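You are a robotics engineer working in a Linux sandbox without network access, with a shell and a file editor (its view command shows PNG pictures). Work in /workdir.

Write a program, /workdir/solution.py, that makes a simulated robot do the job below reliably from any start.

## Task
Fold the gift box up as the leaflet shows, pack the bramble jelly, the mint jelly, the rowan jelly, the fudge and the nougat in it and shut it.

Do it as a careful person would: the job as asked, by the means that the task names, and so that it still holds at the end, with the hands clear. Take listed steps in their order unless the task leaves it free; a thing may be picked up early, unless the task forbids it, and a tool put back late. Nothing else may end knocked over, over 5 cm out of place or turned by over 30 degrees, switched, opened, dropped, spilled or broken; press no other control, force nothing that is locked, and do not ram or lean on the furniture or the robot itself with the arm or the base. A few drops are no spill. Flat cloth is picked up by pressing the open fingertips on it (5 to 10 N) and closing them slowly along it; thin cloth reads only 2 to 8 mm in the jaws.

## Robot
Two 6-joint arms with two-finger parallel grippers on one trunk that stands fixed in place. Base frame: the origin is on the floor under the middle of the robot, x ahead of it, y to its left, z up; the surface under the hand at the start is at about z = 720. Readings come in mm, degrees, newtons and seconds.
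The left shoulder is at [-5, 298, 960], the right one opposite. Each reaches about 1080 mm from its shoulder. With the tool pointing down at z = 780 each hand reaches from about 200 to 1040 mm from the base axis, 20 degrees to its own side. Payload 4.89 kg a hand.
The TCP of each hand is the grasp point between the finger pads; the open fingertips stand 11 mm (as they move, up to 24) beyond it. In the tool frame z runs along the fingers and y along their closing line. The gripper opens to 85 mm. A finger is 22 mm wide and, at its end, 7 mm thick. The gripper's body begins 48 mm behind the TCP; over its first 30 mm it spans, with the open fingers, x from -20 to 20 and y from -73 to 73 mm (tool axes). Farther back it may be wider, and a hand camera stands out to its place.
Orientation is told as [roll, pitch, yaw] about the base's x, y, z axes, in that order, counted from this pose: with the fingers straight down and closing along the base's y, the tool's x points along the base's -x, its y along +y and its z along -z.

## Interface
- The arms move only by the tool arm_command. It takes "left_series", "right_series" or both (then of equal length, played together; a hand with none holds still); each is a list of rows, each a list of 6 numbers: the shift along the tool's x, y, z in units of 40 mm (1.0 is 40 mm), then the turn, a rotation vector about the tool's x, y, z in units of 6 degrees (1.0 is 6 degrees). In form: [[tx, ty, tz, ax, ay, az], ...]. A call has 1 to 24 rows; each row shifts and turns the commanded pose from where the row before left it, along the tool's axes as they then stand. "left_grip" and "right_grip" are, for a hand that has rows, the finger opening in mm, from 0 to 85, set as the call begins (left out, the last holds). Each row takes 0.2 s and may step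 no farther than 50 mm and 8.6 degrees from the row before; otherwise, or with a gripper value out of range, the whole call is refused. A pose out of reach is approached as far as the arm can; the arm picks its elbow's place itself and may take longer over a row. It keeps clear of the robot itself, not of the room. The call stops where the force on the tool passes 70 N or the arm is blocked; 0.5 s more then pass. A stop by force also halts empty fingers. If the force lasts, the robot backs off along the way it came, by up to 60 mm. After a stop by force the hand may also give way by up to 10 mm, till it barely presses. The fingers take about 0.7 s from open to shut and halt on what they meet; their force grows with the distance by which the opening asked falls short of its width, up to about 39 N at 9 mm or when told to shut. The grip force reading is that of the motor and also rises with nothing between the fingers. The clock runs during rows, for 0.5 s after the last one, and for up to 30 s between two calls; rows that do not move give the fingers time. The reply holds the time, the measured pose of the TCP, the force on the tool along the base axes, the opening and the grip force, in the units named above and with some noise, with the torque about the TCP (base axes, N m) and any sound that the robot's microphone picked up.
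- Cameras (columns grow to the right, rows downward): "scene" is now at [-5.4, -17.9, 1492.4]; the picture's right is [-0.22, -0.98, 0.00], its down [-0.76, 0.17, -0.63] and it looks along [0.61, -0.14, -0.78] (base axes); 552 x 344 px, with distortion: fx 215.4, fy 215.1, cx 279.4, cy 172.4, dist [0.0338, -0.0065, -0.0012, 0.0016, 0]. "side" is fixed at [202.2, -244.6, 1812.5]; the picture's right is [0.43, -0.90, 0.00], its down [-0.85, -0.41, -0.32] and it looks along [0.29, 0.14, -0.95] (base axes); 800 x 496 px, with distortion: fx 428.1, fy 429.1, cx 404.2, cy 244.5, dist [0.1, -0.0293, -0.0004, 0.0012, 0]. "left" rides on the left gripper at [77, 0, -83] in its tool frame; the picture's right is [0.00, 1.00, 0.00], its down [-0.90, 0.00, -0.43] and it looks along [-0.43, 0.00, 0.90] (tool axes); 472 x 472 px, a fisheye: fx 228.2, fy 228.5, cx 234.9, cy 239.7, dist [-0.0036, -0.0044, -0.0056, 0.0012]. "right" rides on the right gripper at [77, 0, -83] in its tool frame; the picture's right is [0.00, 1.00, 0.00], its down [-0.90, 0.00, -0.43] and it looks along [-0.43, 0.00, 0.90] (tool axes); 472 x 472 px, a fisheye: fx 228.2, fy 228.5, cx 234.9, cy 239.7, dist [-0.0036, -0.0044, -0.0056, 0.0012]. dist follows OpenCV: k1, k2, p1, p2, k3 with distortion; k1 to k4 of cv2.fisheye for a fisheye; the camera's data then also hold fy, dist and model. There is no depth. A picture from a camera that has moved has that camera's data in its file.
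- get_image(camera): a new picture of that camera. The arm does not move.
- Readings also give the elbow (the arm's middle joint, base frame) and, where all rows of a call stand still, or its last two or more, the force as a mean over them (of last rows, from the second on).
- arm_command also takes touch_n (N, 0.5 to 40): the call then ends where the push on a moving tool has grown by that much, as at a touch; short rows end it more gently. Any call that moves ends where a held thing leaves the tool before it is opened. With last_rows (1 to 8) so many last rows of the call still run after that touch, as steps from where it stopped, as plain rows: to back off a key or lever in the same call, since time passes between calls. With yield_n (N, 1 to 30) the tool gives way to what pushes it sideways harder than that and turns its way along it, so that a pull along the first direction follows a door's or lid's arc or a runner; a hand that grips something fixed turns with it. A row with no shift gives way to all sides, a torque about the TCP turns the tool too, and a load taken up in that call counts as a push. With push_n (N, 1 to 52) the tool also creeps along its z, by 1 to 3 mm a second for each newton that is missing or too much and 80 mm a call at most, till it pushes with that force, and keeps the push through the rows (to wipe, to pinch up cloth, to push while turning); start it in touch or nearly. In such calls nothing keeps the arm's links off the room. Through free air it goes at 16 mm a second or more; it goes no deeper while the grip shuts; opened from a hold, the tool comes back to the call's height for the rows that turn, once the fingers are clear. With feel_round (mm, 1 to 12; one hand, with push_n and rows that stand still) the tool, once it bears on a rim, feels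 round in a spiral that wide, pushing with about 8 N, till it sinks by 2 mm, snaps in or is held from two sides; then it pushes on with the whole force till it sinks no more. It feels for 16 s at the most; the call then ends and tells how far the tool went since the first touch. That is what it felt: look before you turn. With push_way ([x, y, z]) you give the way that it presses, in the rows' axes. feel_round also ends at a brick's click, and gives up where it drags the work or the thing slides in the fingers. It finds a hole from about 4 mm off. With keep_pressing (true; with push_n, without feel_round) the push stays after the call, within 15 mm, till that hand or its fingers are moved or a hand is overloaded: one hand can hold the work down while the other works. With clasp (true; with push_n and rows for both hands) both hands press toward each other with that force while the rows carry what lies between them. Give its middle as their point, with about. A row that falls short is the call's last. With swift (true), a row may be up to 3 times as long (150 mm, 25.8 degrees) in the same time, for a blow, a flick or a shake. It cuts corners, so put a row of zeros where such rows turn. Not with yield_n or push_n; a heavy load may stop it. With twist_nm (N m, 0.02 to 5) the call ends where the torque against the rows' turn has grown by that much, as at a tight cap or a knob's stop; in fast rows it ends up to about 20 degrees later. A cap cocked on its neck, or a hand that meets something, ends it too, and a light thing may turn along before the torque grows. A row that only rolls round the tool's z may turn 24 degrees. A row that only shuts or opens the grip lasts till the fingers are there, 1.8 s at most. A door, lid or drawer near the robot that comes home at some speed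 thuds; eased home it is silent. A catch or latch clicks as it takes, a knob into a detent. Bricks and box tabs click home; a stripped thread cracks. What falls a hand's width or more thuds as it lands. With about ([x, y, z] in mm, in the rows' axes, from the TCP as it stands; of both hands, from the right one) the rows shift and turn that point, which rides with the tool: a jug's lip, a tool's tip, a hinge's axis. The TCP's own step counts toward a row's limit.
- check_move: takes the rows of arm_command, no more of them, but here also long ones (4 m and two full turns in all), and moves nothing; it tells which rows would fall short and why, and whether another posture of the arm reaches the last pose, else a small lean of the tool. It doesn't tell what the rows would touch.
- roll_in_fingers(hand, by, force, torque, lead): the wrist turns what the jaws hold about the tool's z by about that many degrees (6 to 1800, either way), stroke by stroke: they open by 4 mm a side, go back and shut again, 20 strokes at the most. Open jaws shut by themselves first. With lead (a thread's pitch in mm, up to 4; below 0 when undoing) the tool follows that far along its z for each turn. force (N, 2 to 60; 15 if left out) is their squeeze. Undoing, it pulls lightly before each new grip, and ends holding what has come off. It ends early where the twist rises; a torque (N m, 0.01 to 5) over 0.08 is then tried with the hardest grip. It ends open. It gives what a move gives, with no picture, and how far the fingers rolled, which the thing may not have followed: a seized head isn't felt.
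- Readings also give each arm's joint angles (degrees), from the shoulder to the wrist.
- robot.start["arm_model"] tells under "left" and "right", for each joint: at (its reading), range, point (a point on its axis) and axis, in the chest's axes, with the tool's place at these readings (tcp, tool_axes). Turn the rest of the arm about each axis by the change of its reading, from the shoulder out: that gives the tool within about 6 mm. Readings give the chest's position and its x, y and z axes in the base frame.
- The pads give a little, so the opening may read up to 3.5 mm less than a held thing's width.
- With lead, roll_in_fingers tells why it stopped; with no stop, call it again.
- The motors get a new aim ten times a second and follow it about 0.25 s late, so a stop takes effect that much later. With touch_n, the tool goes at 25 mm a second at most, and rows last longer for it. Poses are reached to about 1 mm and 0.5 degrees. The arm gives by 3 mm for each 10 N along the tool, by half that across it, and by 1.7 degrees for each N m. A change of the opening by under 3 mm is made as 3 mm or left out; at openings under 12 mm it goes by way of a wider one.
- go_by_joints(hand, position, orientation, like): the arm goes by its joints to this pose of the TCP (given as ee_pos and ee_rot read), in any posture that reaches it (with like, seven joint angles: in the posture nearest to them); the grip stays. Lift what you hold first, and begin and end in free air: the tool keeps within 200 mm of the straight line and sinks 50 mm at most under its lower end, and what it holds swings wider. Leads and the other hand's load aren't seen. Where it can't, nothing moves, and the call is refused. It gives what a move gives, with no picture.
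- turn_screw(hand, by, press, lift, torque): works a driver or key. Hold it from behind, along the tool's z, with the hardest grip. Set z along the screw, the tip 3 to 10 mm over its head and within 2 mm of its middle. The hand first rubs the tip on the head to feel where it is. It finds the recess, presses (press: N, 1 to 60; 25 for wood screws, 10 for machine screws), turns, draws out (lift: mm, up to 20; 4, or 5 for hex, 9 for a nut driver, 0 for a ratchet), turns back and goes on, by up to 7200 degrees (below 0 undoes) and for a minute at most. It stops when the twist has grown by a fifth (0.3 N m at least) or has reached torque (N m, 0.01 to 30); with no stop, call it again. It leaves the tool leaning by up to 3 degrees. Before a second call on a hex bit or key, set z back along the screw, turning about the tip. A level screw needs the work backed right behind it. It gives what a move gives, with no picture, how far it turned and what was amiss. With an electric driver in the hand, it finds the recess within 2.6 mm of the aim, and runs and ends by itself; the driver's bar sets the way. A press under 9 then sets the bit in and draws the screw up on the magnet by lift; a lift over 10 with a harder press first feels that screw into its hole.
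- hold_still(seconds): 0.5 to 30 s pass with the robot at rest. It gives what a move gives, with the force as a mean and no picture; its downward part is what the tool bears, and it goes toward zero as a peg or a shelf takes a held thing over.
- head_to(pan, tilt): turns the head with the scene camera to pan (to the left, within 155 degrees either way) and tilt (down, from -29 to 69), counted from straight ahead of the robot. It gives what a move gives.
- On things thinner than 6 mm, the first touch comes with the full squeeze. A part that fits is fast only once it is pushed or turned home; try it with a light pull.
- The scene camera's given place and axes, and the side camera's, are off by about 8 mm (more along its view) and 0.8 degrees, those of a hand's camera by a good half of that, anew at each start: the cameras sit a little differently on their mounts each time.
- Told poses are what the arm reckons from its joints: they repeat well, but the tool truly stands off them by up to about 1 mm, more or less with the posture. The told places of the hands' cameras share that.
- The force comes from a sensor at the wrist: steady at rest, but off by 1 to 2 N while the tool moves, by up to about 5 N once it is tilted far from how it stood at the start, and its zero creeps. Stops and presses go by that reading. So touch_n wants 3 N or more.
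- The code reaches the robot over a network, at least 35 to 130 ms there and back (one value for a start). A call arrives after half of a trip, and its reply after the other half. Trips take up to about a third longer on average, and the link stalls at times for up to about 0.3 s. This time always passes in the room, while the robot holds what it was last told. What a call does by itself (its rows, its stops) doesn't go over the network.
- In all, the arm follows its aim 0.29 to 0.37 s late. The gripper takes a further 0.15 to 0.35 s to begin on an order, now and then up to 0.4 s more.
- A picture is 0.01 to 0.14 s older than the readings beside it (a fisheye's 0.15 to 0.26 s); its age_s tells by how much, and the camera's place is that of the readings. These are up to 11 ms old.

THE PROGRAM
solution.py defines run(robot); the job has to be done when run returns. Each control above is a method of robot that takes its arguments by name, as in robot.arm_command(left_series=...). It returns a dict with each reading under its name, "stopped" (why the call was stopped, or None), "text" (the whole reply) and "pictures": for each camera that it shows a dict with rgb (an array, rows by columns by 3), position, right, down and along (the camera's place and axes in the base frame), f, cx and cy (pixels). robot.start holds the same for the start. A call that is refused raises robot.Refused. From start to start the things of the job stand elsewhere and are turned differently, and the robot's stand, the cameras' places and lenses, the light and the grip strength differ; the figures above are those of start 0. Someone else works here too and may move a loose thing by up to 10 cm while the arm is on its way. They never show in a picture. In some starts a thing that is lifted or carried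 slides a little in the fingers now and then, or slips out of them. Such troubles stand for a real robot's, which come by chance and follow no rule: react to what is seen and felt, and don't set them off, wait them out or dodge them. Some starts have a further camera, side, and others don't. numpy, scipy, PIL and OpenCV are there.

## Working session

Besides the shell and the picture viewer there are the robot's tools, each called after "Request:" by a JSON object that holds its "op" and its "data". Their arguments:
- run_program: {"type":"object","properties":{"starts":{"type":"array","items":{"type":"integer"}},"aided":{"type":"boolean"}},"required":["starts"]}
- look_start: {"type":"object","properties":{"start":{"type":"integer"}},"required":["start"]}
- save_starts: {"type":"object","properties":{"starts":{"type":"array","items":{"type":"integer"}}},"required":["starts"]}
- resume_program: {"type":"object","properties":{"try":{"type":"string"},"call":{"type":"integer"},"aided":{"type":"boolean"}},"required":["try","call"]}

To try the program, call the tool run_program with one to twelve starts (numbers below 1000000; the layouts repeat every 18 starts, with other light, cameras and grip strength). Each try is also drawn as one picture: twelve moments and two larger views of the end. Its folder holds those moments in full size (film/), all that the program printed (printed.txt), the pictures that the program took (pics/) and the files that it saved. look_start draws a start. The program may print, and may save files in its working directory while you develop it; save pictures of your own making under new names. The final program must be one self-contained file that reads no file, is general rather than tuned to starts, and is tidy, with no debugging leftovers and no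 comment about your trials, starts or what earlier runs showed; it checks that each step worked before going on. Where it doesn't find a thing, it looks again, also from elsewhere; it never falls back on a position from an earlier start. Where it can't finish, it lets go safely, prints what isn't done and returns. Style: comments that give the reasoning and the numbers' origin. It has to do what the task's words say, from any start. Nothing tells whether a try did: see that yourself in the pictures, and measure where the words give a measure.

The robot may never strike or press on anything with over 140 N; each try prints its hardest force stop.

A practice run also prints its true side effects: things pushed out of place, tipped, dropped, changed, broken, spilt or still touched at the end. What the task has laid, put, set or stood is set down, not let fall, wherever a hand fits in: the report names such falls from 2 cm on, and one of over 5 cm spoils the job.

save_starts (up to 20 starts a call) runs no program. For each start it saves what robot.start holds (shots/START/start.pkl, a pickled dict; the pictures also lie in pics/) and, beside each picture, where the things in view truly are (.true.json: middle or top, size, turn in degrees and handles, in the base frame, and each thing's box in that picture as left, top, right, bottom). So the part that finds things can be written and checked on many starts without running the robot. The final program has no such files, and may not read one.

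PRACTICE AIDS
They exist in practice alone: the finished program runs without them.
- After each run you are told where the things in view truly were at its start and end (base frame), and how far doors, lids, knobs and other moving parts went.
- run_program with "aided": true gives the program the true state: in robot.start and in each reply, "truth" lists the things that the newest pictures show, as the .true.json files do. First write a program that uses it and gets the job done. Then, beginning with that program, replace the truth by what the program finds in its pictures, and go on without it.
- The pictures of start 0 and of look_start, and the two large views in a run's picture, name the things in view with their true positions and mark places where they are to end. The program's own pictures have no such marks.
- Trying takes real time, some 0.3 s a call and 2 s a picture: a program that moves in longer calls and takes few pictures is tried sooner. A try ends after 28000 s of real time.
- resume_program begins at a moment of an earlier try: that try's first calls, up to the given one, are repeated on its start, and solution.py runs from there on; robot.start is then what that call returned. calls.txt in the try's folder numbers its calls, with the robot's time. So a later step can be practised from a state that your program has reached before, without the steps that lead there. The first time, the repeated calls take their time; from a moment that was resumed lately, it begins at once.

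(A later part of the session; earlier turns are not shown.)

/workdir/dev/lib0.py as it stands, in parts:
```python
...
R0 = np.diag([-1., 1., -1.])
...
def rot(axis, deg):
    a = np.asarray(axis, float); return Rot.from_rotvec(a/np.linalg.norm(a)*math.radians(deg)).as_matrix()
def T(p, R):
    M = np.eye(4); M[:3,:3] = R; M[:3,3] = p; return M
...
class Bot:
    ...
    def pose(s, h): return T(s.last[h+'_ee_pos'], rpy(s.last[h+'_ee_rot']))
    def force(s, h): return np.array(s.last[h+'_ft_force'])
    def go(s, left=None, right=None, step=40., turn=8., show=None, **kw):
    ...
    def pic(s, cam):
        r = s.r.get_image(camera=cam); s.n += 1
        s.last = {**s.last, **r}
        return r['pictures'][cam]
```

View /workdir/pics/a.png

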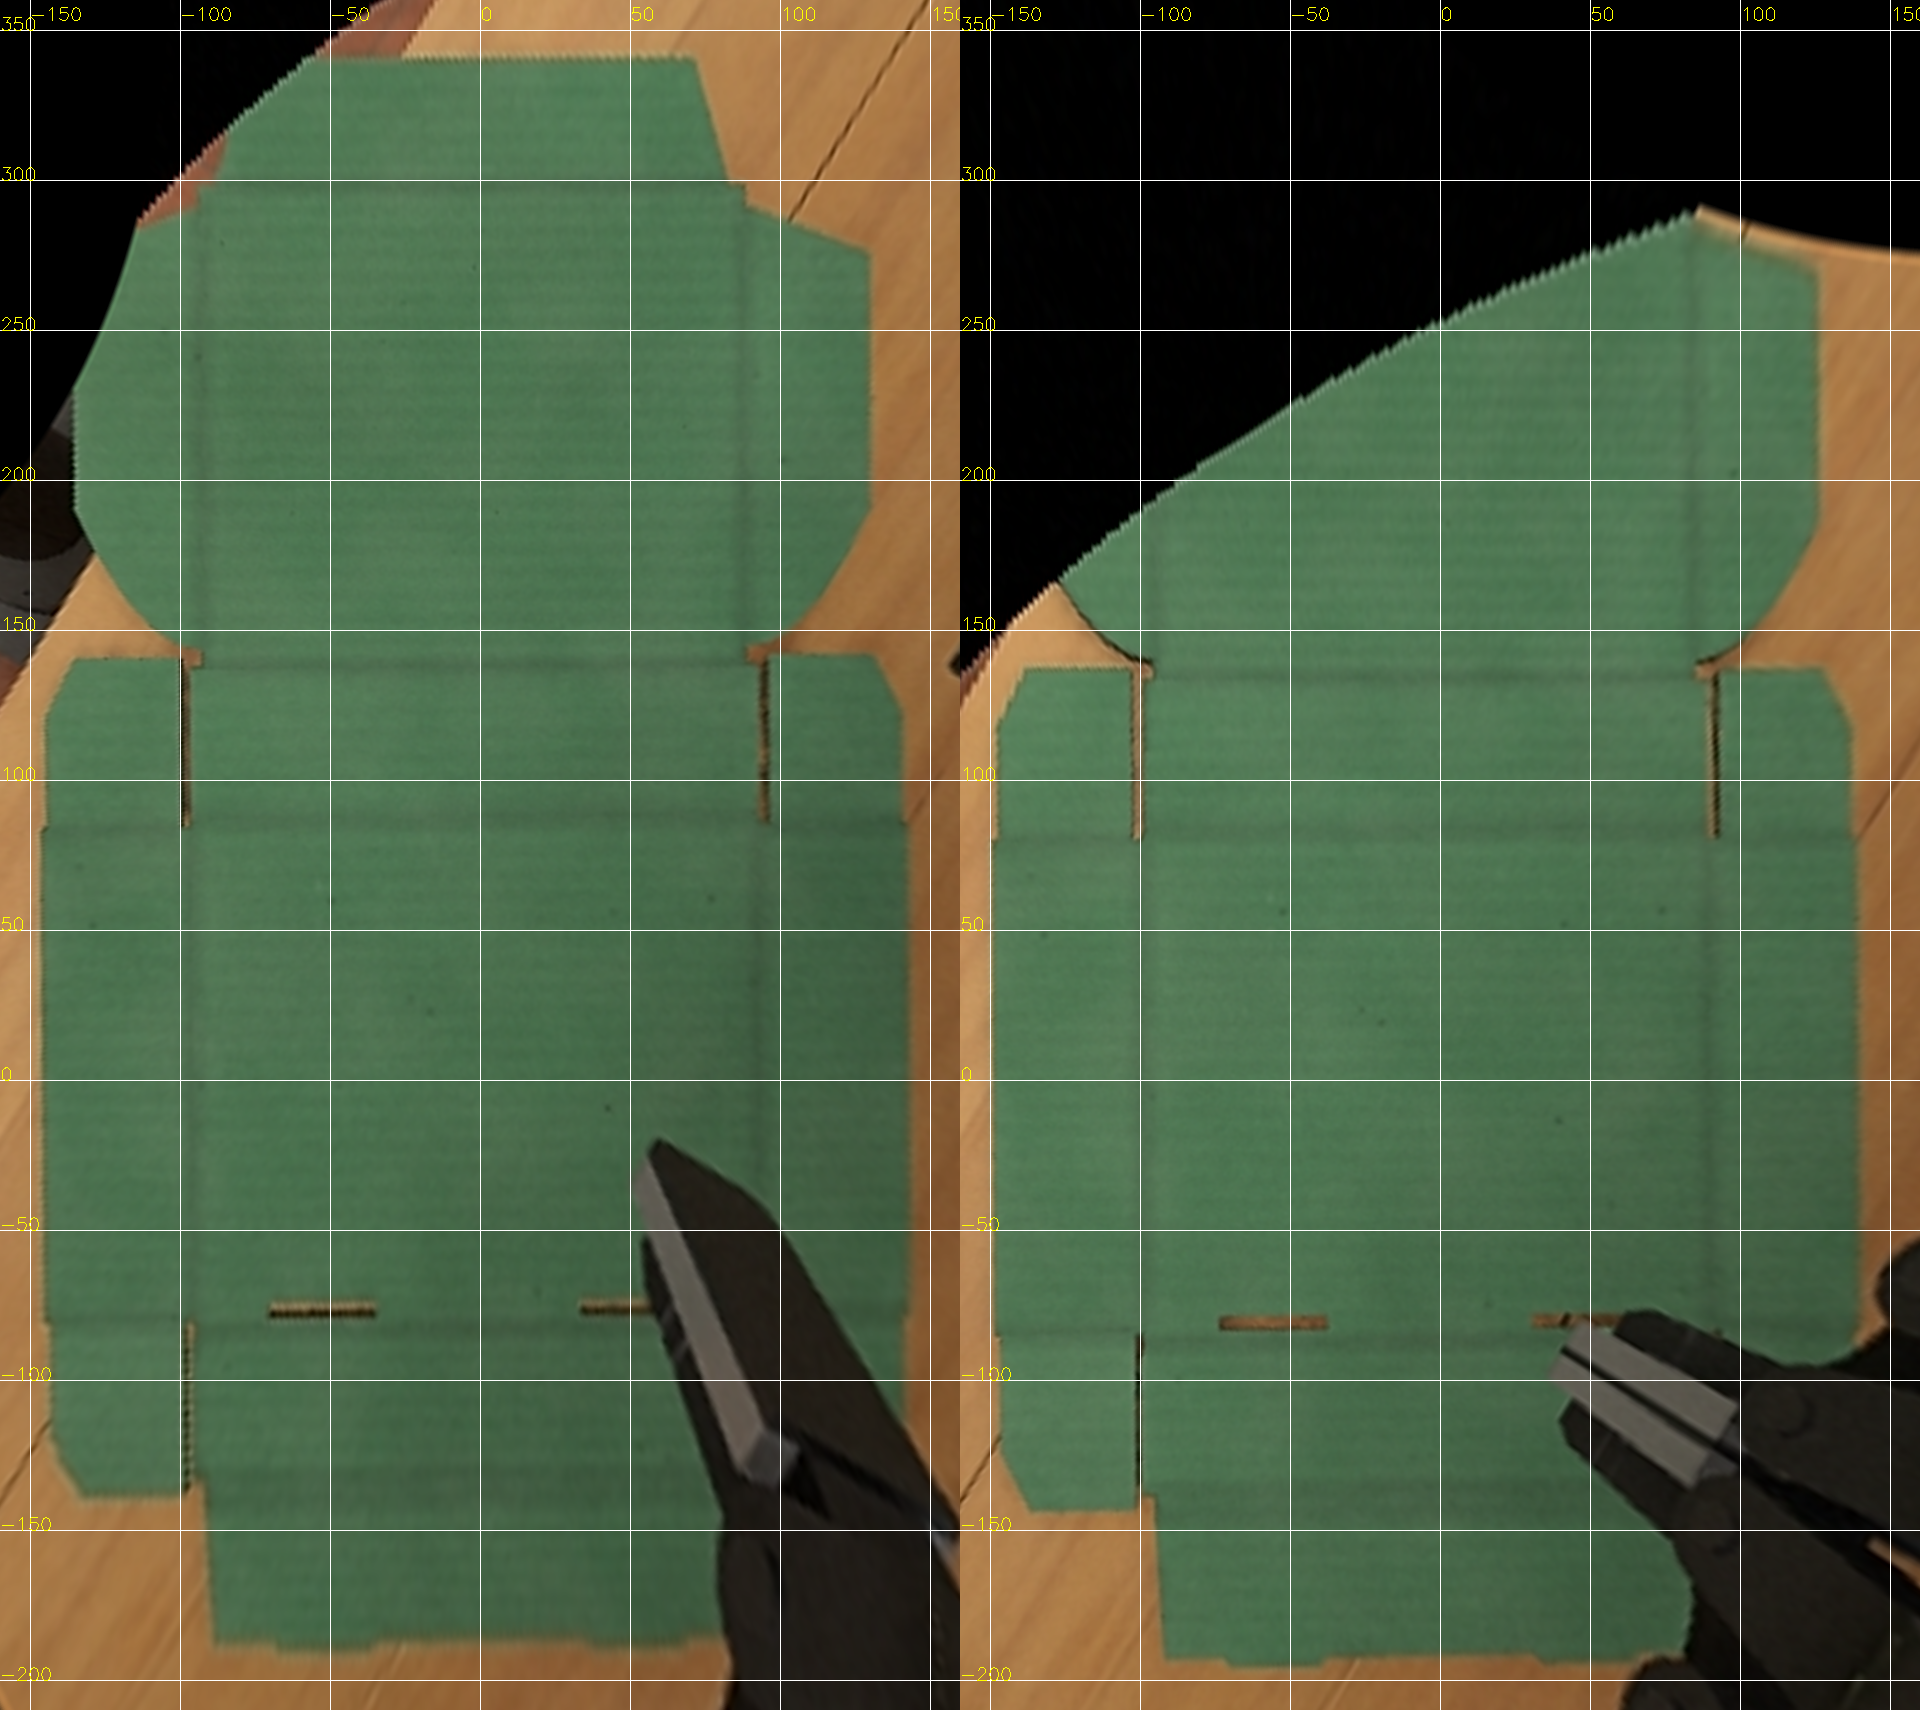

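Request:
{"op": "run_program", "data": {"starts": [13], "aided": true}}

```text
start 13: the program ran to its end; ended at 31 s after 31 calls; force stops 0; side effects: gift box is still touched; picture: runs/003_start13/film.png
truly, at the start (base frame, mm): gift box middle [712.0, -84.0, 721.0], turned -2.0 degrees; bramble jelly middle [566.0, -392.0, 741.0], turned 47.0 degrees; gift box inside top [712.0, -83.0, 723.0], turned -2.0 degrees; mint jelly middle [852.0, -454.0, 741.0], turned -39.0 degrees; rowan jelly middle [759.0, -348.0, 741.0], turned 115.0 degrees; fudge middle [606.0, 310.0, 732.0], turned -125.0 degrees; nougat middle [900.0, 342.0, 732.0], turned 74.0 degrees; gift box left lid wing middle [608.0, 142.0, 721.0], turned to 0.0 degrees (shut 90.0, open 0.0); gift box left back ear middle [594.0, 31.0, 721.0], turned to 0.0 degrees (shut 90.0, open 0.0); gift box lid middle [720.0, 135.0, 721.0], turned to 0.0 degrees (shut 90.0, open 0.0); gift box back wall middle [716.0, 28.0, 721.0], turned to -0.0 degrees (shut 90.0, open 0.0); gift box left side middle [590.0, -80.0, 721.0], turned to 0.0 degrees (shut 90.0, open 0.0); gift box left front ear middle [586.0, -193.0, 721.0], turned to -0.0 degrees (shut 90.0, open 0.0); gift box inner wall middle [706.0, -254.0, 721.0], turned to -0.0 degrees (shut 90.0, open 0.0); gift box lid flap middle [723.0, 237.0, 721.0], turned to 0.0 degrees (shut 90.0, open 0.0); gift box wall top middle [707.0, -226.0, 721.0], turned to -0.0 degrees (shut 90.0, open 0.0)
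truly, at the end (base frame, mm): gift box middle [713.0, -84.0, 721.0], turned -2.0 degrees; bramble jelly middle [566.0, -392.0, 741.0], turned 47.0 degrees; gift box inside top [713.0, -83.0, 723.0], turned -2.0 degrees; mint jelly middle [852.0, -454.0, 741.0], turned -39.0 degrees; rowan jelly middle [759.0, -348.0, 741.0], turned 115.0 degrees; fudge middle [606.0, 310.0, 732.0], turned -125.0 degrees; nougat middle [900.0, 342.0, 732.0], turned 74.0 degrees; gift box back wall middle [717.0, 28.0, 721.0], turned to 0.0 degrees (shut 90.0, open 0.0); gift box left side middle [591.0, -81.0, 722.0], turned to 1.4 degrees (shut 90.0, open 0.0); gift box left front ear middle [588.0, -193.0, 722.0], turned to 0.0 degrees (shut 90.0, open 0.0); gift box left back ear middle [595.0, 31.0, 722.0], turned to 0.0 degrees (shut 90.0, open 0.0); gift box right back ear middle [838.0, 24.0, 722.0], turned to 0.0 degrees (shut 90.0, open 0.0); gift box right side middle [835.0, -88.0, 722.0], turned to 0.0 degrees (shut 90.0, open 0.0); gift box lid middle [720.0, 135.0, 721.0], turned to -0.0 degrees (shut 90.0, open 0.0); gift box front wall middle [710.0, -197.0, 722.0], turned to -0.0 degrees (shut 90.0, open 0.0); gift box wall top middle [709.0, -225.0, 722.0], turned to -0.0 degrees (shut 90.0, open 0.0)
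truly, parts that move: gift box left lid wing turns from 90 (shut) to 0 (open) degrees: 0 at the start, 0 to 0 on the way, 0 at the end; gift box left back ear turns from 90 (shut) to 0 (open) degrees: 0 at the start, 0 to 0 on the way, 0 at the end; gift box lid turns from 90 (shut) to 0 (open) degrees: 0 at the start, 0 to 0 on the way, -0 at the end; gift box back wall turns from 90 (shut) to 0 (open) degrees: -0 at the start, -0 to -0 on the way, 0 at the end; gift box left side turns from 90 (shut) to 0 (open) degrees: 0 at the start, 0 to 1.4 on the way, 1.4 at the end; gift box left front ear turns from 90 (shut) to 0 (open) degrees: -0 at the start, -0 to -0 on the way, 0 at the end; gift box inner wall turns from 90 (shut) to 0 (open) degrees: -0 at the start, -0 to -0 on the way, -0 at the end; gift box lid flap turns from 90 (shut) to 0 (open) degrees: 0 at the start, 0 to 0 on the way, 0 at the end
ft back ear': 0.0, 'right back ear': 0.0, 'right side': 0.0, 'lid': -0.0, 'front wall': 0.0, 'left lid wing': 0.0} [([713.0, -84.0, 721.0], -2.0, 0)]
[22] t=22.5 a=20 left p [715.1 -11.7 745.8] err [0.6 0.3 2.6] 0.1 F [0.1 1.5 6.7] w 0.0 q [ 15  53   0  82 142  61  14]
[22] t=22.5 a=20 right p [ 557.2 -108.9  761.8] err [ 0.2 -0.3  0.2] 0.2 F [-0.2 -0.2 -0.2] w 0.0 q [ 19  33   0 110 143  90  21]
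   TRUTH {'back wall': 0.0, 'left side': 1.4, 'left front ear': 0.0, 'left back ear': 0.0, 'right back ear': 0.0, 'right side': 0.0, 'lid': -0.0, 'front wall': -0.0, 'left lid wing': 0.0} [([713.0, -84.0, 721.0], -2.0, 0)]
[24] t=24.0 a=30 left p [715.1 -11.7 745.8] err [0.6 0.3 2.6] 0.1 F [0.2 1.5 6.7] w 0.0 q [ 15  53   0  82 142  61  14]
[24] t=24.0 a=30 right p [ 560.3 -108.5  759.8] err [-0.4  0.2  0.2] 0.2 F [-0.6  0.1  0. ] w 0.0 q [ 19  34   0 109 143  90  21]
   TRUTH {'back wall': 0.0, 'left side': 1.4, 'left front ear': 0.0, 'left back ear': 0.0, 'right back ear': 0.0, 'right side': 0.0, 'lid': -0.0, 'front wall': -0.0, 'left lid wing': 0.0} [([713.0, -84.0, 721.0], -2.0, 0)]
[26] t=26.0 a=45 left p [715.1 -11.7 745.8] err [0.6 0.3 2.6] 0.1 F [0.3 1.5 6.6] w 0.0 q [ 15  53   0  82 142  61  14]
[26] t=26.0 a=45 right p [ 568.7 -109.2  765.7] err [ 0.2 -0.2 -0. ] 0.2 F [-0.2 -0.2  0. ] w 0.0 q [ 18  34   0 108 142  90  20]
   TRUTH {'back wall': 0.0, 'left side': 1.4, 'left front ear': 0.0, 'left back ear': 0.0, 'right back ear': 0.0, 'right side': 0.0, 'lid': -0.0, 'front wall': -0.0, 'wall top': -0.0} [([713.0, -84.0, 721.0], -2.0, 0)]
[28] t=28.1 a=60 left p [715.  -11.7 745.8] err [0.5 0.3 2.6] 0.1 F [0.1 1.8 6.7] w 0.0 q [ 15  53   0  82 142  61  14]
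[28] t=28.1 a=60 right p [ 578.5 -109.9  770.6] err [-0.3 -0.5  0.2] 0.2 F [-0.1 -0.4  0.3] w 0.0 q [ 18  34   0 106 140  90  20]
   TRUTH {'back wall': 0.0, 'left side': 1.4, 'left front ear': 0.0, 'left back ear': 0.0, 'right back ear': 0.0, 'right side': 0.0, 'lid': -0.0, 'front wall': -0.0, 'wall top': -0.0} [([713.0, -84.0, 721.0], -2.0, 0)]
[30] t=30.4 a=75 left p [715.  -11.7 745.8] err [0.5 0.3 2.6] 0.1 F [0.  1.4 6.6] w 0.0 q [ 15  53   0  82 142  61  14]
[30] t=30.4 a=75 right p [ 590.6 -110.   773.1] err [-0.1 -0.2 -0.3] 0.2 F [0.  0.1 0.4] w 0.0 q [ 18  35   0 104 139  90  20]
   TRUTH {'back wall': 0.0, 'left side': 1.4, 'left front ear': 0.0, 'left back ear': 0.0, 'right back ear': 0.0, 'right side': 0.0, 'lid': -0.0, 'front wall': -0.0, 'wall top': -0.0} [([713.0, -84.0, 721.0], -2.0, 0)]
```

```bash
cd /workdir; cut -c1-150 runs/003_start13/printed.txt | head -40; ls runs/003_start13/pics | grep png
```

```text
   TRUTH {'left back ear': 0.0, 'left lid wing': 0.0, 'lid': 0.0, 'back wall': -0.0, 'left side': 0.0, 'left front ear': -0.0, 'inner wall': -0.0, 'li
[2] t=2.5 above left p [714.2 -12.3 841. ] err [-0.3 -0.3  0.2] 0.1 F [0.  1.6 1. ] w 0.0 q [ 15  44   0  81 132  61  15]
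[2] t=2.5 above right p [ 553.2 -108.1  844.3] err [0.2 0.4 0.3] 0.2 F [-0.1  0.   0.2] w 0.0 q [ 19  24   0 108 132  90  21]
[3] t=3.9 above left p [714.3 -12.  755.9] err [-0.2  0.   0.1] 0.0 F [-0.2  1.4  1.7] w 0.0 q [ 15  52   0  82 141  61  14]
[3] t=3.9 above right p [ 553.4 -108.4  754.1] err [0.4 0.1 0.1] 0.2 F [ 0.2 -0.1  1.3] w 0.0 q [ 19  34   0 110 144  90  21]
STOPPED stopped in row 9 (right hand): the force on the tool changed by as much as was asked; the commanded pose now lies on the row's line, as far al
[4] t=6.2 table right p [ 545.3 -108.1  744. ] err [0. 0. 0.] 0.0 F [0.  0.1 0.8] w 0.0 q [ 19  34   0 111 146  90  21]
z0 0.0
STOPPED stopped in row 8 (left hand): the force on the tool changed by as much as was asked; the commanded pose now lies on the row's line, as far alo
[5] t=8.6 touch left p [714.5 -12.  746.2] err [0. 0. 0.] 0.0 F [-0.5  1.1  2.2] w 0.0 q [ 15  53   0  82 142  61  14]
[6] t=9.6 press left p [714.5 -11.7 745.5] err [0.  0.3 2.3] 0.0 F [-1.8  1.4  7. ] w 0.0 q [ 15  53   0  82 142  61  14]
[7] t=10.6 at edge right p [ 547.3 -108.2  744.9] err [0.2 0.1 0.2] 0.2 F [ 0.1 -0.3  0.4] w 0.0 q [ 19  34   0 111 146  90  21]
[8] t=11.6 x=-150 left p [714.5 -11.7 745.5] err [0.  0.3 2.3] 0.1 F [-1.7  1.3  7. ] w 0.0 q [ 15  53   0  82 142  61  14]
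[8] t=11.6 x=-150 right p [ 550.2 -108.4  744.3] err [ 0.1 -0.  -0.4] 0.2 F [-0.2 -0.5 -0.1] w 0.0 q [ 19  35   0 111 146  90  21]
[9] t=12.6 x=-149 left p [714.6 -11.7 745.5] err [0.1 0.3 2.3] 0.1 F [-1.7  1.5  7. ] w 0.0 q [ 15  53   0  82 142  61  14]
[9] t=12.6 x=-149 right p [ 551.4 -108.3  744.3] err [ 0.3  0.1 -0.4] 0.2 F [-0.1 -0.3  0.2] w 0.0 q [ 19  35   0 111 146  90  21]
[10] t=13.5 x=-148 left p [714.6 -11.7 745.5] err [0.1 0.3 2.3] 0.1 F [-1.4  1.4  7.1] w 0.0 q [ 15  53   0  82 142  61  14]
[10] t=13.5 x=-148 right p [ 552.3 -108.1  744.3] err [ 0.3  0.3 -0.4] 0.2 F [-0.4 -0.2  0. ] w 0.0 q [ 19  35   0 110 146  90  21]
[11] t=14.5 x=-147 left p [714.6 -11.7 745.5] err [0.1 0.3 2.3] 0.1 F [-1.5  1.3  7.1] w 0.0 q [ 15  53   0  82 142  61  14]
[11] t=14.5 x=-147 right p [ 552.7 -108.2  744.6] err [-0.3  0.3 -0.1] 0.2 F [-1.2  0.   0.6] w 0.0 q [ 19  35   0 110 146  90  21]
[12] t=15.5 x=-146 left p [714.9 -11.7 745.6] err [0.4 0.3 2.4] 0.2 F [-0.4  1.5  6.8] w 0.0 q [ 15  53   0  82 142  61  15]
[12] t=15.5 x=-146 right p [ 553.6 -108.9  744.7] err [-0.4 -0.4  0. ] 0.1 F [-2.8 -0.9  1. ] w 0.0 q [ 19  35   0 110 145  90  21]
[14] t=16.8 a=3 left p [715.1 -11.7 745.8] err [0.6 0.3 2.6] 0.2 F [0.5 1.3 6.5] w 0.0 q [ 15  53   0  82 142  61  15]
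[14] t=16.8 a=3 right p [ 553.9 -108.8  746.5] err [-0.2 -0.3 -0.8] 0.2 F [-2.5  0.  -0.3] w 0.0 q [ 19  35   0 110 145  90  21]
   TRUTH {'back wall': 0.0, 'left side': 1.4, 'left front ear': 0.0, 'left back ear': 0.0, 'right back ear': 0.0, 'right side': 0.0, 'lid': -0.0, 'fro
[16] t=18.1 a=6 left p [715.1 -11.7 745.8] err [0.6 0.3 2.6] 0.2 F [0.3 1.5 6.7] w 0.0 q [ 15  53   0  82 142  61  15]
[16] t=18.1 a=6 right p [ 553.8 -108.9  750. ] err [-0.5 -0.4  0.1] 0.2 F [ 0.4 -0.1  0.1] w 0.0 q [ 19  34   0 110 145  90  21]
   TRUTH {'back wall': 0.0, 'left side': 1.4, 'left front ear': 0.0, 'left back ear': 0.0, 'right back ear': 0.0, 'right side': 0.0, 'lid': -0.0, 'fro
[18] t=19.4 a=10 left p [715.1 -11.7 745.8] err [0.6 0.3 2.6] 0.2 F [0.4 1.5 6.6] w 0.0 q [ 15  53   0  82 142  61  15]
[18] t=19.4 a=10 right p [ 554.5 -108.9  753. ] err [-0.3 -0.4 -0.3] 0.2 F [ 0.  -0.4  0. ] w 0.0 q [ 19  34   0 110 144  90  21]
   TRUTH {'back wall': 0.0, 'left side': 1.4, 'left front ear': 0.0, 'left back ear': 0.0, 'right back ear': 0.0, 'right side': 0.0, 'lid': -0.0, 'fro
[20] t=20.9 a=15 left p [715.1 -11.7 745.8] err [0.6 0.3 2.6] 0.1 F [0.2 1.4 6.7] w 0.0 q [ 15  53   0  82 142  61  15]
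[20] t=20.9 a=15 right p [ 555.4 -109.   757.4] err [-0.3 -0.4 -0.1] 0.2 F [ 0.1 -0.2 -0.1] w 0.0 q [ 19  34   0 110 144  90  21]
   TRUTH {'back wall': 0.0, 'left side': 1.4, 'left front ear': 0.0, 'left back ear': 0.0, 'right back ear': 0.0, 'right side': 0.0, 'lid': -0.0, 'fro
[22] t=22.5 a=20 left p [715.1 -11.7 745.8] err [0.6 0.3 2.6] 0.1 F [0.1 1.5 6.7] w 0.0 q [ 15  53   0  82 142  61  14]
[22] t=22.5 a=20 right p [ 557.2 -108.9  761.8] err [ 0.2 -0.3  0.2] 0.2 F [-0.2 -0.2 -0.2] w 0.0 q [ 19  33   0 110 143  90  21]
   TRUTH {'back wall': 0.0, 'left side': 1.4, 'left front ear': 0.0, 'left back ear': 0.0, 'right back ear': 0.0, 'right side': 0.0, 'lid': -0.0, 'fro
[24] t=24.0 a=30 left p [715.1 -11.7 745.8] err [0.6 0.3 2.6] 0.1 F [0.2 1.5 6.7] w 0.0 q [ 15  53   0  82 142  61  14]
[24] t=24.0 a=30 right p [ 560.3 -108.5  759.8] err [-0.4  0.2  0.2] 0.2 F [-0.6  0.1  0. ] w 0.0 q [ 19  34   0 109 143  90  21]
   TRUTH {'back wall': 0.0, 'left side': 1.4, 'left front ear': 0.0, 'left back ear': 0.0, 'right back ear': 0.0, 'right side': 0.0, 'lid': -0.0, 'fro
000_left.png
000_right.png
000_scene.png
000_side.png
001_side.png
015_right.png
018_right.png
020_right.png
022_right.png
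024_right.png
027_right.png
029_right.png
031_right.png
034_right.png
036_right.png
```

```bash
cd /workdir; cat >> dev/lib0.py <<'EOF'
_LOG = open('log.txt', 'w')
def print(*a, **k):
    import builtins; builtins.print(*a, file=_LOG, flush=True)
EOF
cat > dev/aid.py <<'EOF'
SH = {'left side':'LS','right side':'RS','left front ear':'LFE','right front ear':'RFE','left back ear':'LBE','right back ear':'RBE','front wall':'FW','wall top':'WT','inner wall':'IW','back wall':'BW','lid':'LID','left lid wing':'LW','right lid wing':'RW','lid flap':'FL'}
def truth(b, cams=('side',), quiet=False):
    D = {}
    for c in cams:
        b.pic(c)
        for t in b.last.get('truth', []): D[t['name'].replace('gift box ', '')] = t
    if not quiet:
        print('   TRUTH', ' '.join(f'{SH[k]}={D[k]["now"]}' for k in SH if k in D and D[k]['now']), [(t['centre'], t['yaw'], t['tilt']) for k, t in D.items() if k == 'gift box'])
    return D
def box_frame(D):
    t = D['gift box']
    return T([t['centre'][0], t['centre'][1], 720.], rot([0,0,1], t['yaw']))
def tip(B, p, R, off=(0,0,24)):
    return B @ T(np.asarray(p,float) - R @ np.asarray(off,float), R)
def cs(a): return math.cos(math.radians(a)), math.sin(math.radians(a))
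def ff(b, tag=''):
    print(f'[{b.n}]', tag, 'FL', b.force('left'), 'FR', b.force('right'), 'eL', b.pose('left')[:3,3]-b.cmd['left'][:3,3], 'eR', b.pose('right')[:3,3]-b.cmd['right'][:3,3], [l for l in b.last['text'].split('\n') if 'sound' in l or 'heard' in l])
EOF
cat > dev/e2.py <<'EOF'
def run(robot):
    b = Bot(robot)
    D = truth(b); B = box_frame(D)
    RL = rot([1,0,0], -30) @ R0
    RR = R0
    off=(-11,0,24)
    b.go(left=tip(B,[0,60,100],RL), right=tip(B,[-158,-30,100],RR,off), left_grip=0, right_grip=0)
    b.go(left=tip(B,[0,60,15],RL), right=tip(B,[-158,-30,10],RR,off))
    b.go(left=tip(B,[0,60,-3],RL), right=tip(B,[-153,-30,0.7],RR,off), step=3); ff(b)
    for x in (-147,-145,-143,-142):
        b.go(right=tip(B,[x,-30,0.7],RR,off)); ff(b,x)
    r=45.5
    for a in (2,4,6,10,15,20,30):
        c,s=cs(a)
        b.go(right=tip(B,[-96.5-r*c,-30,0.7+r*s*(1 if a<=20 else 0.6)],RR,off), step=1); ff(b,a)
        truth(b,('right',))
    for x,z in ((-120,20),(-105,25),(-98,30),(-115,30),(-85,30),(-105,30),(-70,30),(-100,30),(-65,20),(-100,20)):
        b.go(right=tip(B,[x,-30,z],RR,off), step=4); ff(b,(x,z))
        truth(b,('right',))
EOF
cat dev/lib0.py dev/aid.py dev/e2.py > solution.py
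```

```text
(no output)
```

Request:
{"op": "run_program", "data": {"starts": [13], "aided": true}}

```text
start 13: the program ran to its end; ended at 43 s after 42 calls; force stops 0; side effects: gift box is still touched; picture: runs/004_start13/film.png
truly, at the start (base frame, mm): gift box middle [712.0, -84.0, 721.0], turned -2.0 degrees; bramble jelly middle [566.0, -392.0, 741.0], turned 47.0 degrees; gift box inside top [712.0, -83.0, 723.0], turned -2.0 degrees; mint jelly middle [852.0, -454.0, 741.0], turned -39.0 degrees; rowan jelly middle [759.0, -348.0, 741.0], turned 115.0 degrees; fudge middle [606.0, 310.0, 732.0], turned -125.0 degrees; nougat middle [900.0, 342.0, 732.0], turned 74.0 degrees; gift box left lid wing middle [608.0, 142.0, 721.0], turned to 0.0 degrees (shut 90.0, open 0.0); gift box left back ear middle [594.0, 31.0, 721.0], turned to 0.0 degrees (shut 90.0, open 0.0); gift box lid middle [720.0, 135.0, 721.0], turned to 0.0 degrees (shut 90.0, open 0.0); gift box back wall middle [716.0, 28.0, 721.0], turned to -0.0 degrees (shut 90.0, open 0.0); gift box left side middle [590.0, -80.0, 721.0], turned to 0.0 degrees (shut 90.0, open 0.0); gift box left front ear middle [586.0, -193.0, 721.0], turned to -0.0 degrees (shut 90.0, open 0.0); gift box inner wall middle [706.0, -254.0, 721.0], turned to -0.0 degrees (shut 90.0, open 0.0); gift box lid flap middle [723.0, 237.0, 721.0], turned to 0.0 degrees (shut 90.0, open 0.0); gift box wall top middle [707.0, -226.0, 721.0], turned to -0.0 degrees (shut 90.0, open 0.0)
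truly, at the end (base frame, mm): gift box middle [715.0, -84.0, 721.0], turned -1.0 degrees; bramble jelly middle [566.0, -392.0, 741.0], turned 47.0 degrees; gift box inside top [715.0, -83.0, 723.0], turned -1.0 degrees; mint jelly middle [852.0, -454.0, 741.0], turned -39.0 degrees; rowan jelly middle [759.0, -348.0, 741.0], turned 115.0 degrees; fudge middle [606.0, 310.0, 732.0], turned -125.0 degrees; nougat middle [900.0, 342.0, 732.0], turned 74.0 degrees; gift box back wall middle [717.0, 28.0, 721.0], turned to 0.0 degrees (shut 90.0, open 0.0); gift box left side middle [592.0, -82.0, 722.0], turned to 1.2 degrees (shut 90.0, open 0.0); gift box left front ear middle [590.0, -194.0, 722.0], turned to 0.0 degrees (shut 90.0, open 0.0); gift box left back ear middle [595.0, 30.0, 722.0], turned to 0.0 degrees (shut 90.0, open 0.0); gift box right back ear middle [839.0, 25.0, 722.0], turned to 0.0 degrees (shut 90.0, open 0.0); gift box right side middle [837.0, -87.0, 722.0], turned to 0.0 degrees (shut 90.0, open 0.0); gift box front wall middle [712.0, -197.0, 721.0], turned to -0.0 degrees (shut 90.0, open 0.0); gift box lid middle [719.0, 135.0, 721.0], turned to -0.0 degrees (shut 90.0, open 0.0); gift box wall top middle [711.0, -225.0, 721.0], turned to 0.0 degrees (shut 90.0, open 0.0)
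truly, parts that move: gift box left lid wing turns from 90 (shut) to 0 (open) degrees: 0 at the start, 0 to 0 on the way, 0 at the end; gift box left back ear turns from 90 (shut) to 0 (open) degrees: 0 at the start, 0 to 0 on the way, 0 at the end; gift box lid turns from 90 (shut) to 0 (open) degrees: 0 at the start, 0 to 0 on the way, -0 at the end; gift box back wall turns from 90 (shut) to 0 (open) degrees: -0 at the start, -0 to -0 on the way, 0 at the end; gift box left side turns from 90 (shut) to 0 (open) degrees: 0 at the start, 0 to 2 on the way, 1.2 at the end; gift box left front ear turns from 90 (shut) to 0 (open) degrees: -0 at the start, -0 to -0 on the way, 0 at the end; gift box inner wall turns from 90 (shut) to 0 (open) degrees: -0 at the start, -0 to -0 on the way, -0 at the end; gift box lid flap turns from 90 (shut) to 0 (open) degrees: 0 at the start, 0 to 0 on the way, 0 at the end
```

```bash
cd /workdir; d=$(ls -d runs/* | tail -1); echo $d; cat $d/log.txt
```

```text
runs/004_start13
   TRUTH  [([712.0, -84.0, 721.0], -2.0, 0)]
[4]  FL [-4.9  2.2 15.6] FR [-0.3 -0.4  0.4] eL [ 0.3 -0.2  7.2] eR [-0.1  0.3  0.6] []
[5] -147 FL [-4.9  1.8 15.8] FR [-1.3 -0.4  0. ] eL [ 0.4 -0.2  7.2] eR [-0.3  0.1  0.3] []
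[6] -145 FL [-1.5  1.6 15.1] FR [-3.5 -0.5  0.6] eL [ 0.8 -0.1  7.2] eR [-1.3  0.2  0.5] []
[7] -143 FL [-0.3  1.5 14.7] FR [-6.1 -0.8  1. ] eL [1.4 0.  7. ] eR [-2.7  0.2  0.6] []
[8] -142 FL [ 1.1  1.8 14.4] FR [-6.8 -1.2  1.5] eL [1.9 0.2 7.1] eR [-2.6  0.1  0.1] []
[9] 2 FL [ 1.2  1.8 14.3] FR [-6.7 -1.   0. ] eL [2.  0.5 7.3] eR [-2.5  0.  -1.4] []
   TRUTH LS=0.1 [([715.0, -84.0, 721.0], -1.0, 0)]
[11] 4 FL [ 1.7  1.6 14.2] FR [-5.8 -1.1 -0.8] eL [2.1 0.5 7.3] eR [-2.4 -0.1 -1.2] []
   TRUTH LS=2.0 [([715.0, -84.0, 721.0], -1.0, 0)]
[13] 6 FL [ 1.6  1.6 14.3] FR [-0.2  0.  -0.1] eL [2.1 0.5 7.3] eR [-0.4 -0.1  0.3] []
   TRUTH LS=1.3 [([715.0, -84.0, 721.0], -1.0, 0)]
[15] 10 FL [ 1.2  1.9 14.5] FR [-0.1 -0.1  0. ] eL [2.1 0.5 7.2] eR [-0.1 -0.1  0.4] []
   TRUTH LS=1.3 [([715.0, -84.0, 721.0], -1.0, 0)]
[17] 15 FL [ 1.1  1.9 14.6] FR [-0.1  0.1  0.2] eL [2.  0.5 7.2] eR [-0.7  0.2  0.7] []
   TRUTH LS=1.3 [([715.0, -84.0, 721.0], -1.0, 0)]
[19] 20 FL [ 1.2  1.8 14.4] FR [-0.3 -0.4 -0.1] eL [2.  0.5 7.2] eR [-0.5  0.3  0.2] []
   TRUTH LS=1.3 [([715.0, -84.0, 721.0], -1.0, 0)]
[21] 30 FL [ 1.1  1.9 14.3] FR [-0.2 -0.2  0.3] eL [2.  0.5 7.2] eR [-0.1 -0.4  0.4] []
   TRUTH LS=1.3 [([715.0, -84.0, 721.0], -1.0, 0)]
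[23] (-120, 20) FL [ 0.9  2.  14.5] FR [ 0.  -0.3  0.2] eL [1.9 0.4 7.2] eR [-0.2 -0.5 -0.2] []
   TRUTH LS=1.3 [([715.0, -84.0, 721.0], -1.0, 0)]
[25] (-105, 25) FL [ 0.8  1.9 14.7] FR [-0.8  0.4  0. ] eL [1.9 0.4 7.2] eR [-0.5 -0.8 -0.8] []
   TRUTH LS=1.3 [([715.0, -84.0, 721.0], -1.0, 0)]
[27] (-98, 30) FL [ 1.   1.7 14.7] FR [ 0.2 -0.2 -0.3] eL [1.9 0.4 7.2] eR [-0.3  0.1  0. ] []
   TRUTH LS=1.3 [([715.0, -84.0, 721.0], -1.0, 0)]
[29] (-115, 30) FL [ 1.1  2.  14.7] FR [ 0.  -0.1  0.1] eL [1.9 0.4 7.2] eR [-0.5  0.2 -0.2] []
   TRUTH LS=1.2 [([715.0, -84.0, 721.0], -1.0, 0)]
[31] (-85, 30) FL [ 0.9  1.8 14.4] FR [-0.3  0.   0. ] eL [1.8 0.4 7.2] eR [-1.1 -0.2 -0.2] []
   TRUTH LS=1.2 [([715.0, -84.0, 721.0], -1.0, 0)]
[33] (-105, 30) FL [ 0.8  2.1 14.7] FR [-0.1  0.2  0.4] eL [1.8 0.4 7.2] eR [-0.9 -0.6 -0.6] []
   TRUTH LS=1.2 [([715.0, -84.0, 721.0], -1.0, 0)]
[35] (-70, 30) FL [ 0.4  1.7 14.8] FR [ 0.  -0.2  0.2] eL [1.8 0.4 7.2] eR [-0.9  0.1 -0.1] []
   TRUTH LS=1.2 [([715.0, -84.0, 721.0], -1.0, 0)]
[37] (-100, 30) FL [ 0.6  1.7 14.5] FR [ 0.5 -0.2  0.2] eL [1.8 0.4 7.2] eR [-0.2  0.4  0. ] []
   TRUTH LS=1.2 [([715.0, -84.0, 721.0], -1.0, 0)]
[39] (-65, 20) FL [ 0.2  1.9 15. ] FR [-0.3  0.   0.1] eL [1.7 0.4 7.2] eR [-0.5 -0.4  0.1] []
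   TRUTH LS=1.2 [([715.0, -84.0, 721.0], -1.0, 0)]
[41] (-100, 20) FL [ 0.4  1.6 14.8] FR [ 0.6 -0.3  0. ] eL [1.7 0.4 7.2] eR [-0.6 -0.2  0. ] []
   TRUTH LS=1.2 [([715.0, -84.0, 721.0], -1.0, 0)]
```

```bash
cd /workdir; cat >> dev/aid.py <<'EOF'
def tlen(w): return 24 - (56.95 - math.sqrt(57.15**2 - (w/2-4.9)**2))
EOF
cat > dev/e2.py <<'EOF'
def run(robot):
    b = Bot(robot)
    D = truth(b); B = box_frame(D)
    RL = rot([1,0,0], -30) @ R0
    b.go(left=tip(B,[0,70,100],RL), right=tip(B,[-170,-30,100],R0), left_grip=0, right_grip=0)
    b.go(left=tip(B,[0,70,15],RL), right=tip(B,[-185,-30,10],R0))
    b.go(left=tip(B,[0,70,-5],RL), right=tip(B,[-185,-30,-2],R0), step=3); ff(b,'press table')
    b.go(right=tip(B,[-175,-30,-2],R0), step=2); ff(b,'drag table')
    b.go(right=tip(B,[-130,-30,20],R0)); ff(b,'air')
    b.go(right=tip(B,[-130,-30,1],R0), step=3); ff(b,'press card')
    b.go(right=tip(B,[-120,-30,1],R0), step=2); ff(b,'drag card')
    Ry = rot([0,0,1],90)@R0   # tool y along -x
    for name,R,w,off,z,push in (
        ('narrow', R0, 0, (-11,0,24), -0.3, 6),
        ('pad', rot([0,1,0],-5)@Ry, 70, (0,35,tlen(70)), 0.3, 6),
        ('back', Ry, 0, (0,-7,24), -0.3, 6),
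        ):
        b.go(right=tip(B,[-150,-30,50],R,off), right_grip=w)
        B = box_frame(truth(b,('right',)))
        b.go(right=tip(B,[-153,-30,8],R,off))
        b.go(right=tip(B,[-153,-30,z],R,off), step=2); ff(b,name+' down')
        b.go(right=tip(B,[-147.8+push,-30,z],R,off), step=2); ff(b,'pushed')
        r=51.3-push
        for aa in ((1,2,3,4,5,6),(8,10,12),(14,16,18,20)):
            b.go(right=[tip(B,[-96.5-r*cs(a)[0],-30,z+51*cs(a)[1]],R,off) for a in aa]); ff(b,aa)
            D=truth(b,('right',))
        if D['left side']['now']>8: break
        b.go(right=tip(B,[-135,-30,40],R0), right_grip=0)
        b.go(right=tip(B,[-135,-30,2],R0), step=5)
        b.go(right=tip(B,[-135,-30,40],R0))
    for x,z in ((-120,20),(-105,25),(-98,30),(-115,30),(-85,30),(-105,30),(-70,30),(-100,30),(-65,20),(-100,20)):
        b.go(right=tip(B,[x,-30,z],R,off), step=4); ff(b,(x,z))
        truth(b,('right',))
EOF
cat dev/lib0.py dev/aid.py dev/e2.py > solution.py
```

```text
(no output)
```

Request:
{"op": "run_program", "data": {"starts": [13], "aided": true}}

```text
start 13: the program ran to its end; ended at 65 s after 53 calls; force stops 0; side effects: gift box is still touched; picture: runs/005_start13/film.png
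truly, at the start (base frame, mm): gift box middle [712.0, -84.0, 721.0], turned -2.0 degrees; bramble jelly middle [566.0, -392.0, 741.0], turned 47.0 degrees; gift box inside top [712.0, -83.0, 723.0], turned -2.0 degrees; mint jelly middle [852.0, -454.0, 741.0], turned -39.0 degrees; rowan jelly middle [759.0, -348.0, 741.0], turned 115.0 degrees; fudge middle [606.0, 310.0, 732.0], turned -125.0 degrees; nougat middle [900.0, 342.0, 732.0], turned 74.0 degrees; gift box left lid wing middle [608.0, 142.0, 721.0], turned to 0.0 degrees (shut 90.0, open 0.0); gift box left back ear middle [594.0, 31.0, 721.0], turned to 0.0 degrees (shut 90.0, open 0.0); gift box lid middle [720.0, 135.0, 721.0], turned to 0.0 degrees (shut 90.0, open 0.0); gift box back wall middle [716.0, 28.0, 721.0], turned to -0.0 degrees (shut 90.0, open 0.0); gift box left side middle [590.0, -80.0, 721.0], turned to 0.0 degrees (shut 90.0, open 0.0); gift box left front ear middle [586.0, -193.0, 721.0], turned to -0.0 degrees (shut 90.0, open 0.0); gift box inner wall middle [706.0, -254.0, 721.0], turned to -0.0 degrees (shut 90.0, open 0.0); gift box lid flap middle [723.0, 237.0, 721.0], turned to 0.0 degrees (shut 90.0, open 0.0); gift box wall top middle [707.0, -226.0, 721.0], turned to -0.0 degrees (shut 90.0, open 0.0)
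truly, at the end (base frame, mm): gift box middle [718.0, -84.0, 721.0], turned 0.0 degrees; bramble jelly middle [566.0, -392.0, 741.0], turned 47.0 degrees; gift box inside top [718.0, -82.0, 723.0], turned 0.0 degrees; mint jelly middle [852.0, -454.0, 741.0], turned -39.0 degrees; rowan jelly middle [759.0, -348.0, 741.0], turned 115.0 degrees; fudge middle [606.0, 310.0, 732.0], turned -125.0 degrees; nougat middle [900.0, 342.0, 732.0], turned 74.0 degrees; gift box back wall middle [718.0, 28.0, 722.0], turned to 0.1 degrees (shut 90.0, open 0.0); gift box left side middle [596.0, -85.0, 722.0], turned to 0.9 degrees (shut 90.0, open 0.0); gift box left front ear middle [597.0, -197.0, 722.0], turned to 0.0 degrees (shut 90.0, open 0.0); gift box front wall middle [719.0, -196.0, 722.0], turned to 0.1 degrees (shut 90.0, open 0.0); gift box left back ear middle [596.0, 27.0, 722.0], turned to 0.0 degrees (shut 90.0, open 0.0); gift box right back ear middle [840.0, 28.0, 722.0], turned to 0.7 degrees (shut 90.0, open 0.0); gift box wall top middle [719.0, -225.0, 722.0], turned to -0.0 degrees (shut 90.0, open 0.0); gift box lid middle [717.0, 135.0, 722.0], turned to -0.1 degrees (shut 90.0, open 0.0); gift box right side middle [840.0, -83.0, 722.0], turned to 0.0 degrees (shut 90.0, open 0.0)
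truly, parts that move: gift box left lid wing turns from 90 (shut) to 0 (open) degrees: 0 at the start, 0 to 0 on the way, 0 at the end; gift box left back ear turns from 90 (shut) to 0 (open) degrees: 0 at the start, 0 to 0 on the way, 0 at the end; gift box lid turns from 90 (shut) to 0 (open) degrees: 0 at the start, -0.1 to 0 on the way, -0.1 at the end; gift box back wall turns from 90 (shut) to 0 (open) degrees: -0 at the start, -0 to 0.8 on the way, 0.1 at the end; gift box left side turns from 90 (shut) to 0 (open) degrees: 0 at the start, 0 to 15.6 on the way, 0.9 at the end; gift box left front ear turns from 90 (shut) to 0 (open) degrees: -0 at the start, -0 to -0 on the way, 0 at the end; gift box inner wall turns from 90 (shut) to 0 (open) degrees: -0 at the start, -0 to -0 on the way, -0 at the end; gift box lid flap turns from 90 (shut) to 0 (open) degrees: 0 at the start, 0 to 0 on the way, 0 at the end
```

```bash
cd /workdir; d=$(ls -d runs/* | tail -1); echo $d; cat $d/log.txt
```

```text
runs/005_start13
   TRUTH  [([712.0, -84.0, 721.0], -2.0, 0)]
[4] press table FL [-5.8  2.1 20. ] FR [ 0.2 -0.9  4.4] eL [ 0.  -0.1  9. ] eR [-0.1  0.1  1.7] []
[5] drag table FL [-5.   1.8 19.5] FR [-3.6 -0.2  6.6] eL [ 0.2 -0.1  9. ] eR [-0.7  0.5  2.1] []
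[6] air FL [-4.8  3.2 20.9] FR [-0.6 -0.1  0.2] eL [ 0.3 -0.1  9. ] eR [ 0.2 -0.2  0.1] []
[7] press card FL [-3.3  3.6 20.2] FR [-0.7 -0.8  3. ] eL [ 0.3 -0.3  9. ] eR [-0.1  0.1  1.8] []
[8] drag card FL [-2.6  3.5 20.3] FR [-2.8  0.   5.1] eL [ 0.4 -0.3  9. ] eR [-0.2  0.3  1.6] []
   TRUTH  [([713.0, -85.0, 721.0], -2.0, 0)]
[12] narrow down FL [-2.8  1.5 20.3] FR [ 0.2 -0.4  0.4] eL [ 0.5 -0.3  9. ] eR [ 0.2 -0.2  0.6] []
[13] pushed FL [ 1.2  1.3 18.8] FR [-9.  -1.9  2.7] eL [2.  0.1 9.1] eR [-3.5 -0.5  0.3] []
[14] (1, 2, 3, 4, 5, 6) FL [ 2.3  1.6 18.8] FR [-8.3 -3.5 -0.9] eL [2.4 0.2 9.1] eR [-2.8 -0.6 -1.6] []
   TRUTH LS=3.5 [([715.0, -84.0, 721.0], -1.0, 0)]
[16] (8, 10, 12) FL [ 2.7  1.6 18.4] FR [-7.1 -1.3 -1.7] eL [2.4 0.5 9. ] eR [-2.5 -0.8 -2.3] []
   TRUTH LS=8.8 [([716.0, -84.0, 721.0], -1.0, 0)]
[18] (14, 16, 18, 20) FL [ 2.5  1.5 18.7] FR [-0.5 -0.3 -0.2] eL [2.4 0.4 9. ] eR [ 0.3 -0.2 -0.3] []
   TRUTH LS=0.1 [([716.0, -84.0, 721.0], -1.0, 0)]
   TRUTH  [([716.0, -84.0, 721.0], -1.0, 0)]
[26] pad down FL [ 1.7  1.5 18.8] FR [-0.1  0.   1.5] eL [2.1 0.4 8.9] eR [0.5 0.3 0.6] []
[27] pushed FL [ 3.1  1.9 18.3] FR [-9.9 -1.7  2. ] eL [2.6 0.6 9. ] eR [-3.2 -0.6 -0.4] []
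[28] (1, 2, 3, 4, 5, 6) FL [ 4.   2.1 18.2] FR [-9.2 -3.2 -0.5] eL [2.9 0.7 9. ] eR [-2.6 -1.  -1.8] []
   TRUTH LS=4.4 [([717.0, -84.0, 721.0], -1.0, 0)]
[30] (8, 10, 12) FL [ 4.2  2.3 18.4] FR [-8.5 -2.9 -1.7] eL [3.2 0.6 9.1] eR [-2.6 -1.2 -2.6] []
   TRUTH LS=9.3 [([717.0, -84.0, 721.0], -1.0, 0)]
[32] (14, 16, 18, 20) FL [ 4.5  2.2 18.5] FR [-8.9 -2.7 -2.5] eL [3.3 0.6 9.3] eR [-2.6 -0.7 -2.2] []
   TRUTH LS=15.6 RBE=0.7 BW=0.8 [([718.0, -84.0, 723.0], -1.0, 1)]
[34] (-120, 20) FL [ 5.2  3.7 18.3] FR [-0.2 -0.3  0.1] eL [3.6 1.1 9.2] eR [ 0.4 -0.6  0.1] []
   TRUTH LS=0.9 RBE=0.7 FW=0.1 BW=0.1 LID=-0.1 [([719.0, -83.0, 721.0], 0.0, 0)]
[36] (-105, 25) FL [ 4.6  3.4 18.2] FR [-0.2 -0.2  0. ] eL [3.4 1.  9.2] eR [ 0.1 -0.5  0.3] []
   TRUTH LS=0.9 RBE=0.7 FW=0.1 BW=0.1 LID=-0.1 [([719.0, -83.0, 721.0], 0.0, 0)]
[38] (-98, 30) FL [ 4.   3.3 18.6] FR [ 0.3 -0.2 -0.5] eL [3.3 0.9 9.2] eR [ 0.2  0.1 -0. ] []
   TRUTH LS=0.9 RBE=0.7 FW=0.1 BW=0.1 LID=-0.1 [([719.0, -83.0, 721.0], 0.0, 0)]
[40] (-115, 30) FL [ 3.8  3.2 18.3] FR [ 0.5 -0.5  0. ] eL [3.1 0.9 9.2] eR [-0.1 -0.5  0.2] []
   TRUTH LS=0.9 RBE=0.7 FW=0.1 BW=0.1 LID=-0.1 [([719.0, -83.0, 721.0], 0.0, 0)]
[42] (-85, 30) FL [ 3.3  3.1 18.6] FR [ 0.2 -0.3 -0.1] eL [3.  0.7 9. ] eR [-0.2 -0.3  0.8] []
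   TRUTH LS=0.9 RBE=0.7 FW=0.1 BW=0.1 LID=-0.1 [([719.0, -84.0, 721.0], 0.0, 0)]
[44] (-105, 30) FL [ 1.9  3.8 18.8] FR [ 0.3 -0.5  0.5] eL [2.9 0.6 9. ] eR [-0.1 -0.7  0.3] []
   TRUTH LS=0.9 RBE=0.7 FW=0.1 BW=0.1 LID=-0.1 [([719.0, -84.0, 721.0], 0.0, 0)]
[46] (-70, 30) FL [ 1.6  3.5 19. ] FR [-0.5 -0.3  0.2] eL [2.7 0.5 9. ] eR [-0.1 -0.4  0.5] []
   TRUTH LS=0.9 RBE=0.7 FW=0.1 BW=0.1 LID=-0.1 [([718.0, -84.0, 721.0], 0.0, 0)]
[48] (-100, 30) FL [ 1.5  3.2 19. ] FR [ 0.3 -0.1  0.3] eL [2.6 0.4 9. ] eR [ 0.6 -0.3  0.3] []
   TRUTH LS=0.9 RBE=0.7 FW=0.1 BW=0.1 LID=-0.1 [([718.0, -84.0, 721.0], 0.0, 0)]
[50] (-65, 20) FL [ 1.3  3.  19. ] FR [-0.6 -0.2  0.5] eL [2.5 0.3 8.9] eR [0.4 0.  0.7] []
   TRUTH LS=0.9 RBE=0.7 FW=0.1 BW=0.1 LID=-0.1 [([718.0, -84.0, 721.0], 0.0, 0)]
[52] (-100, 20) FL [ 0.9  3.  19. ] FR [ 0.  -0.2  0.1] eL [2.5 0.3 8.9] eR [-0.1 -0.8 -0.4] []
   TRUTH LS=0.9 RBE=0.7 FW=0.1 BW=0.1 LID=-0.1 [([718.0, -84.0, 721.0], 0.0, 0)]
```

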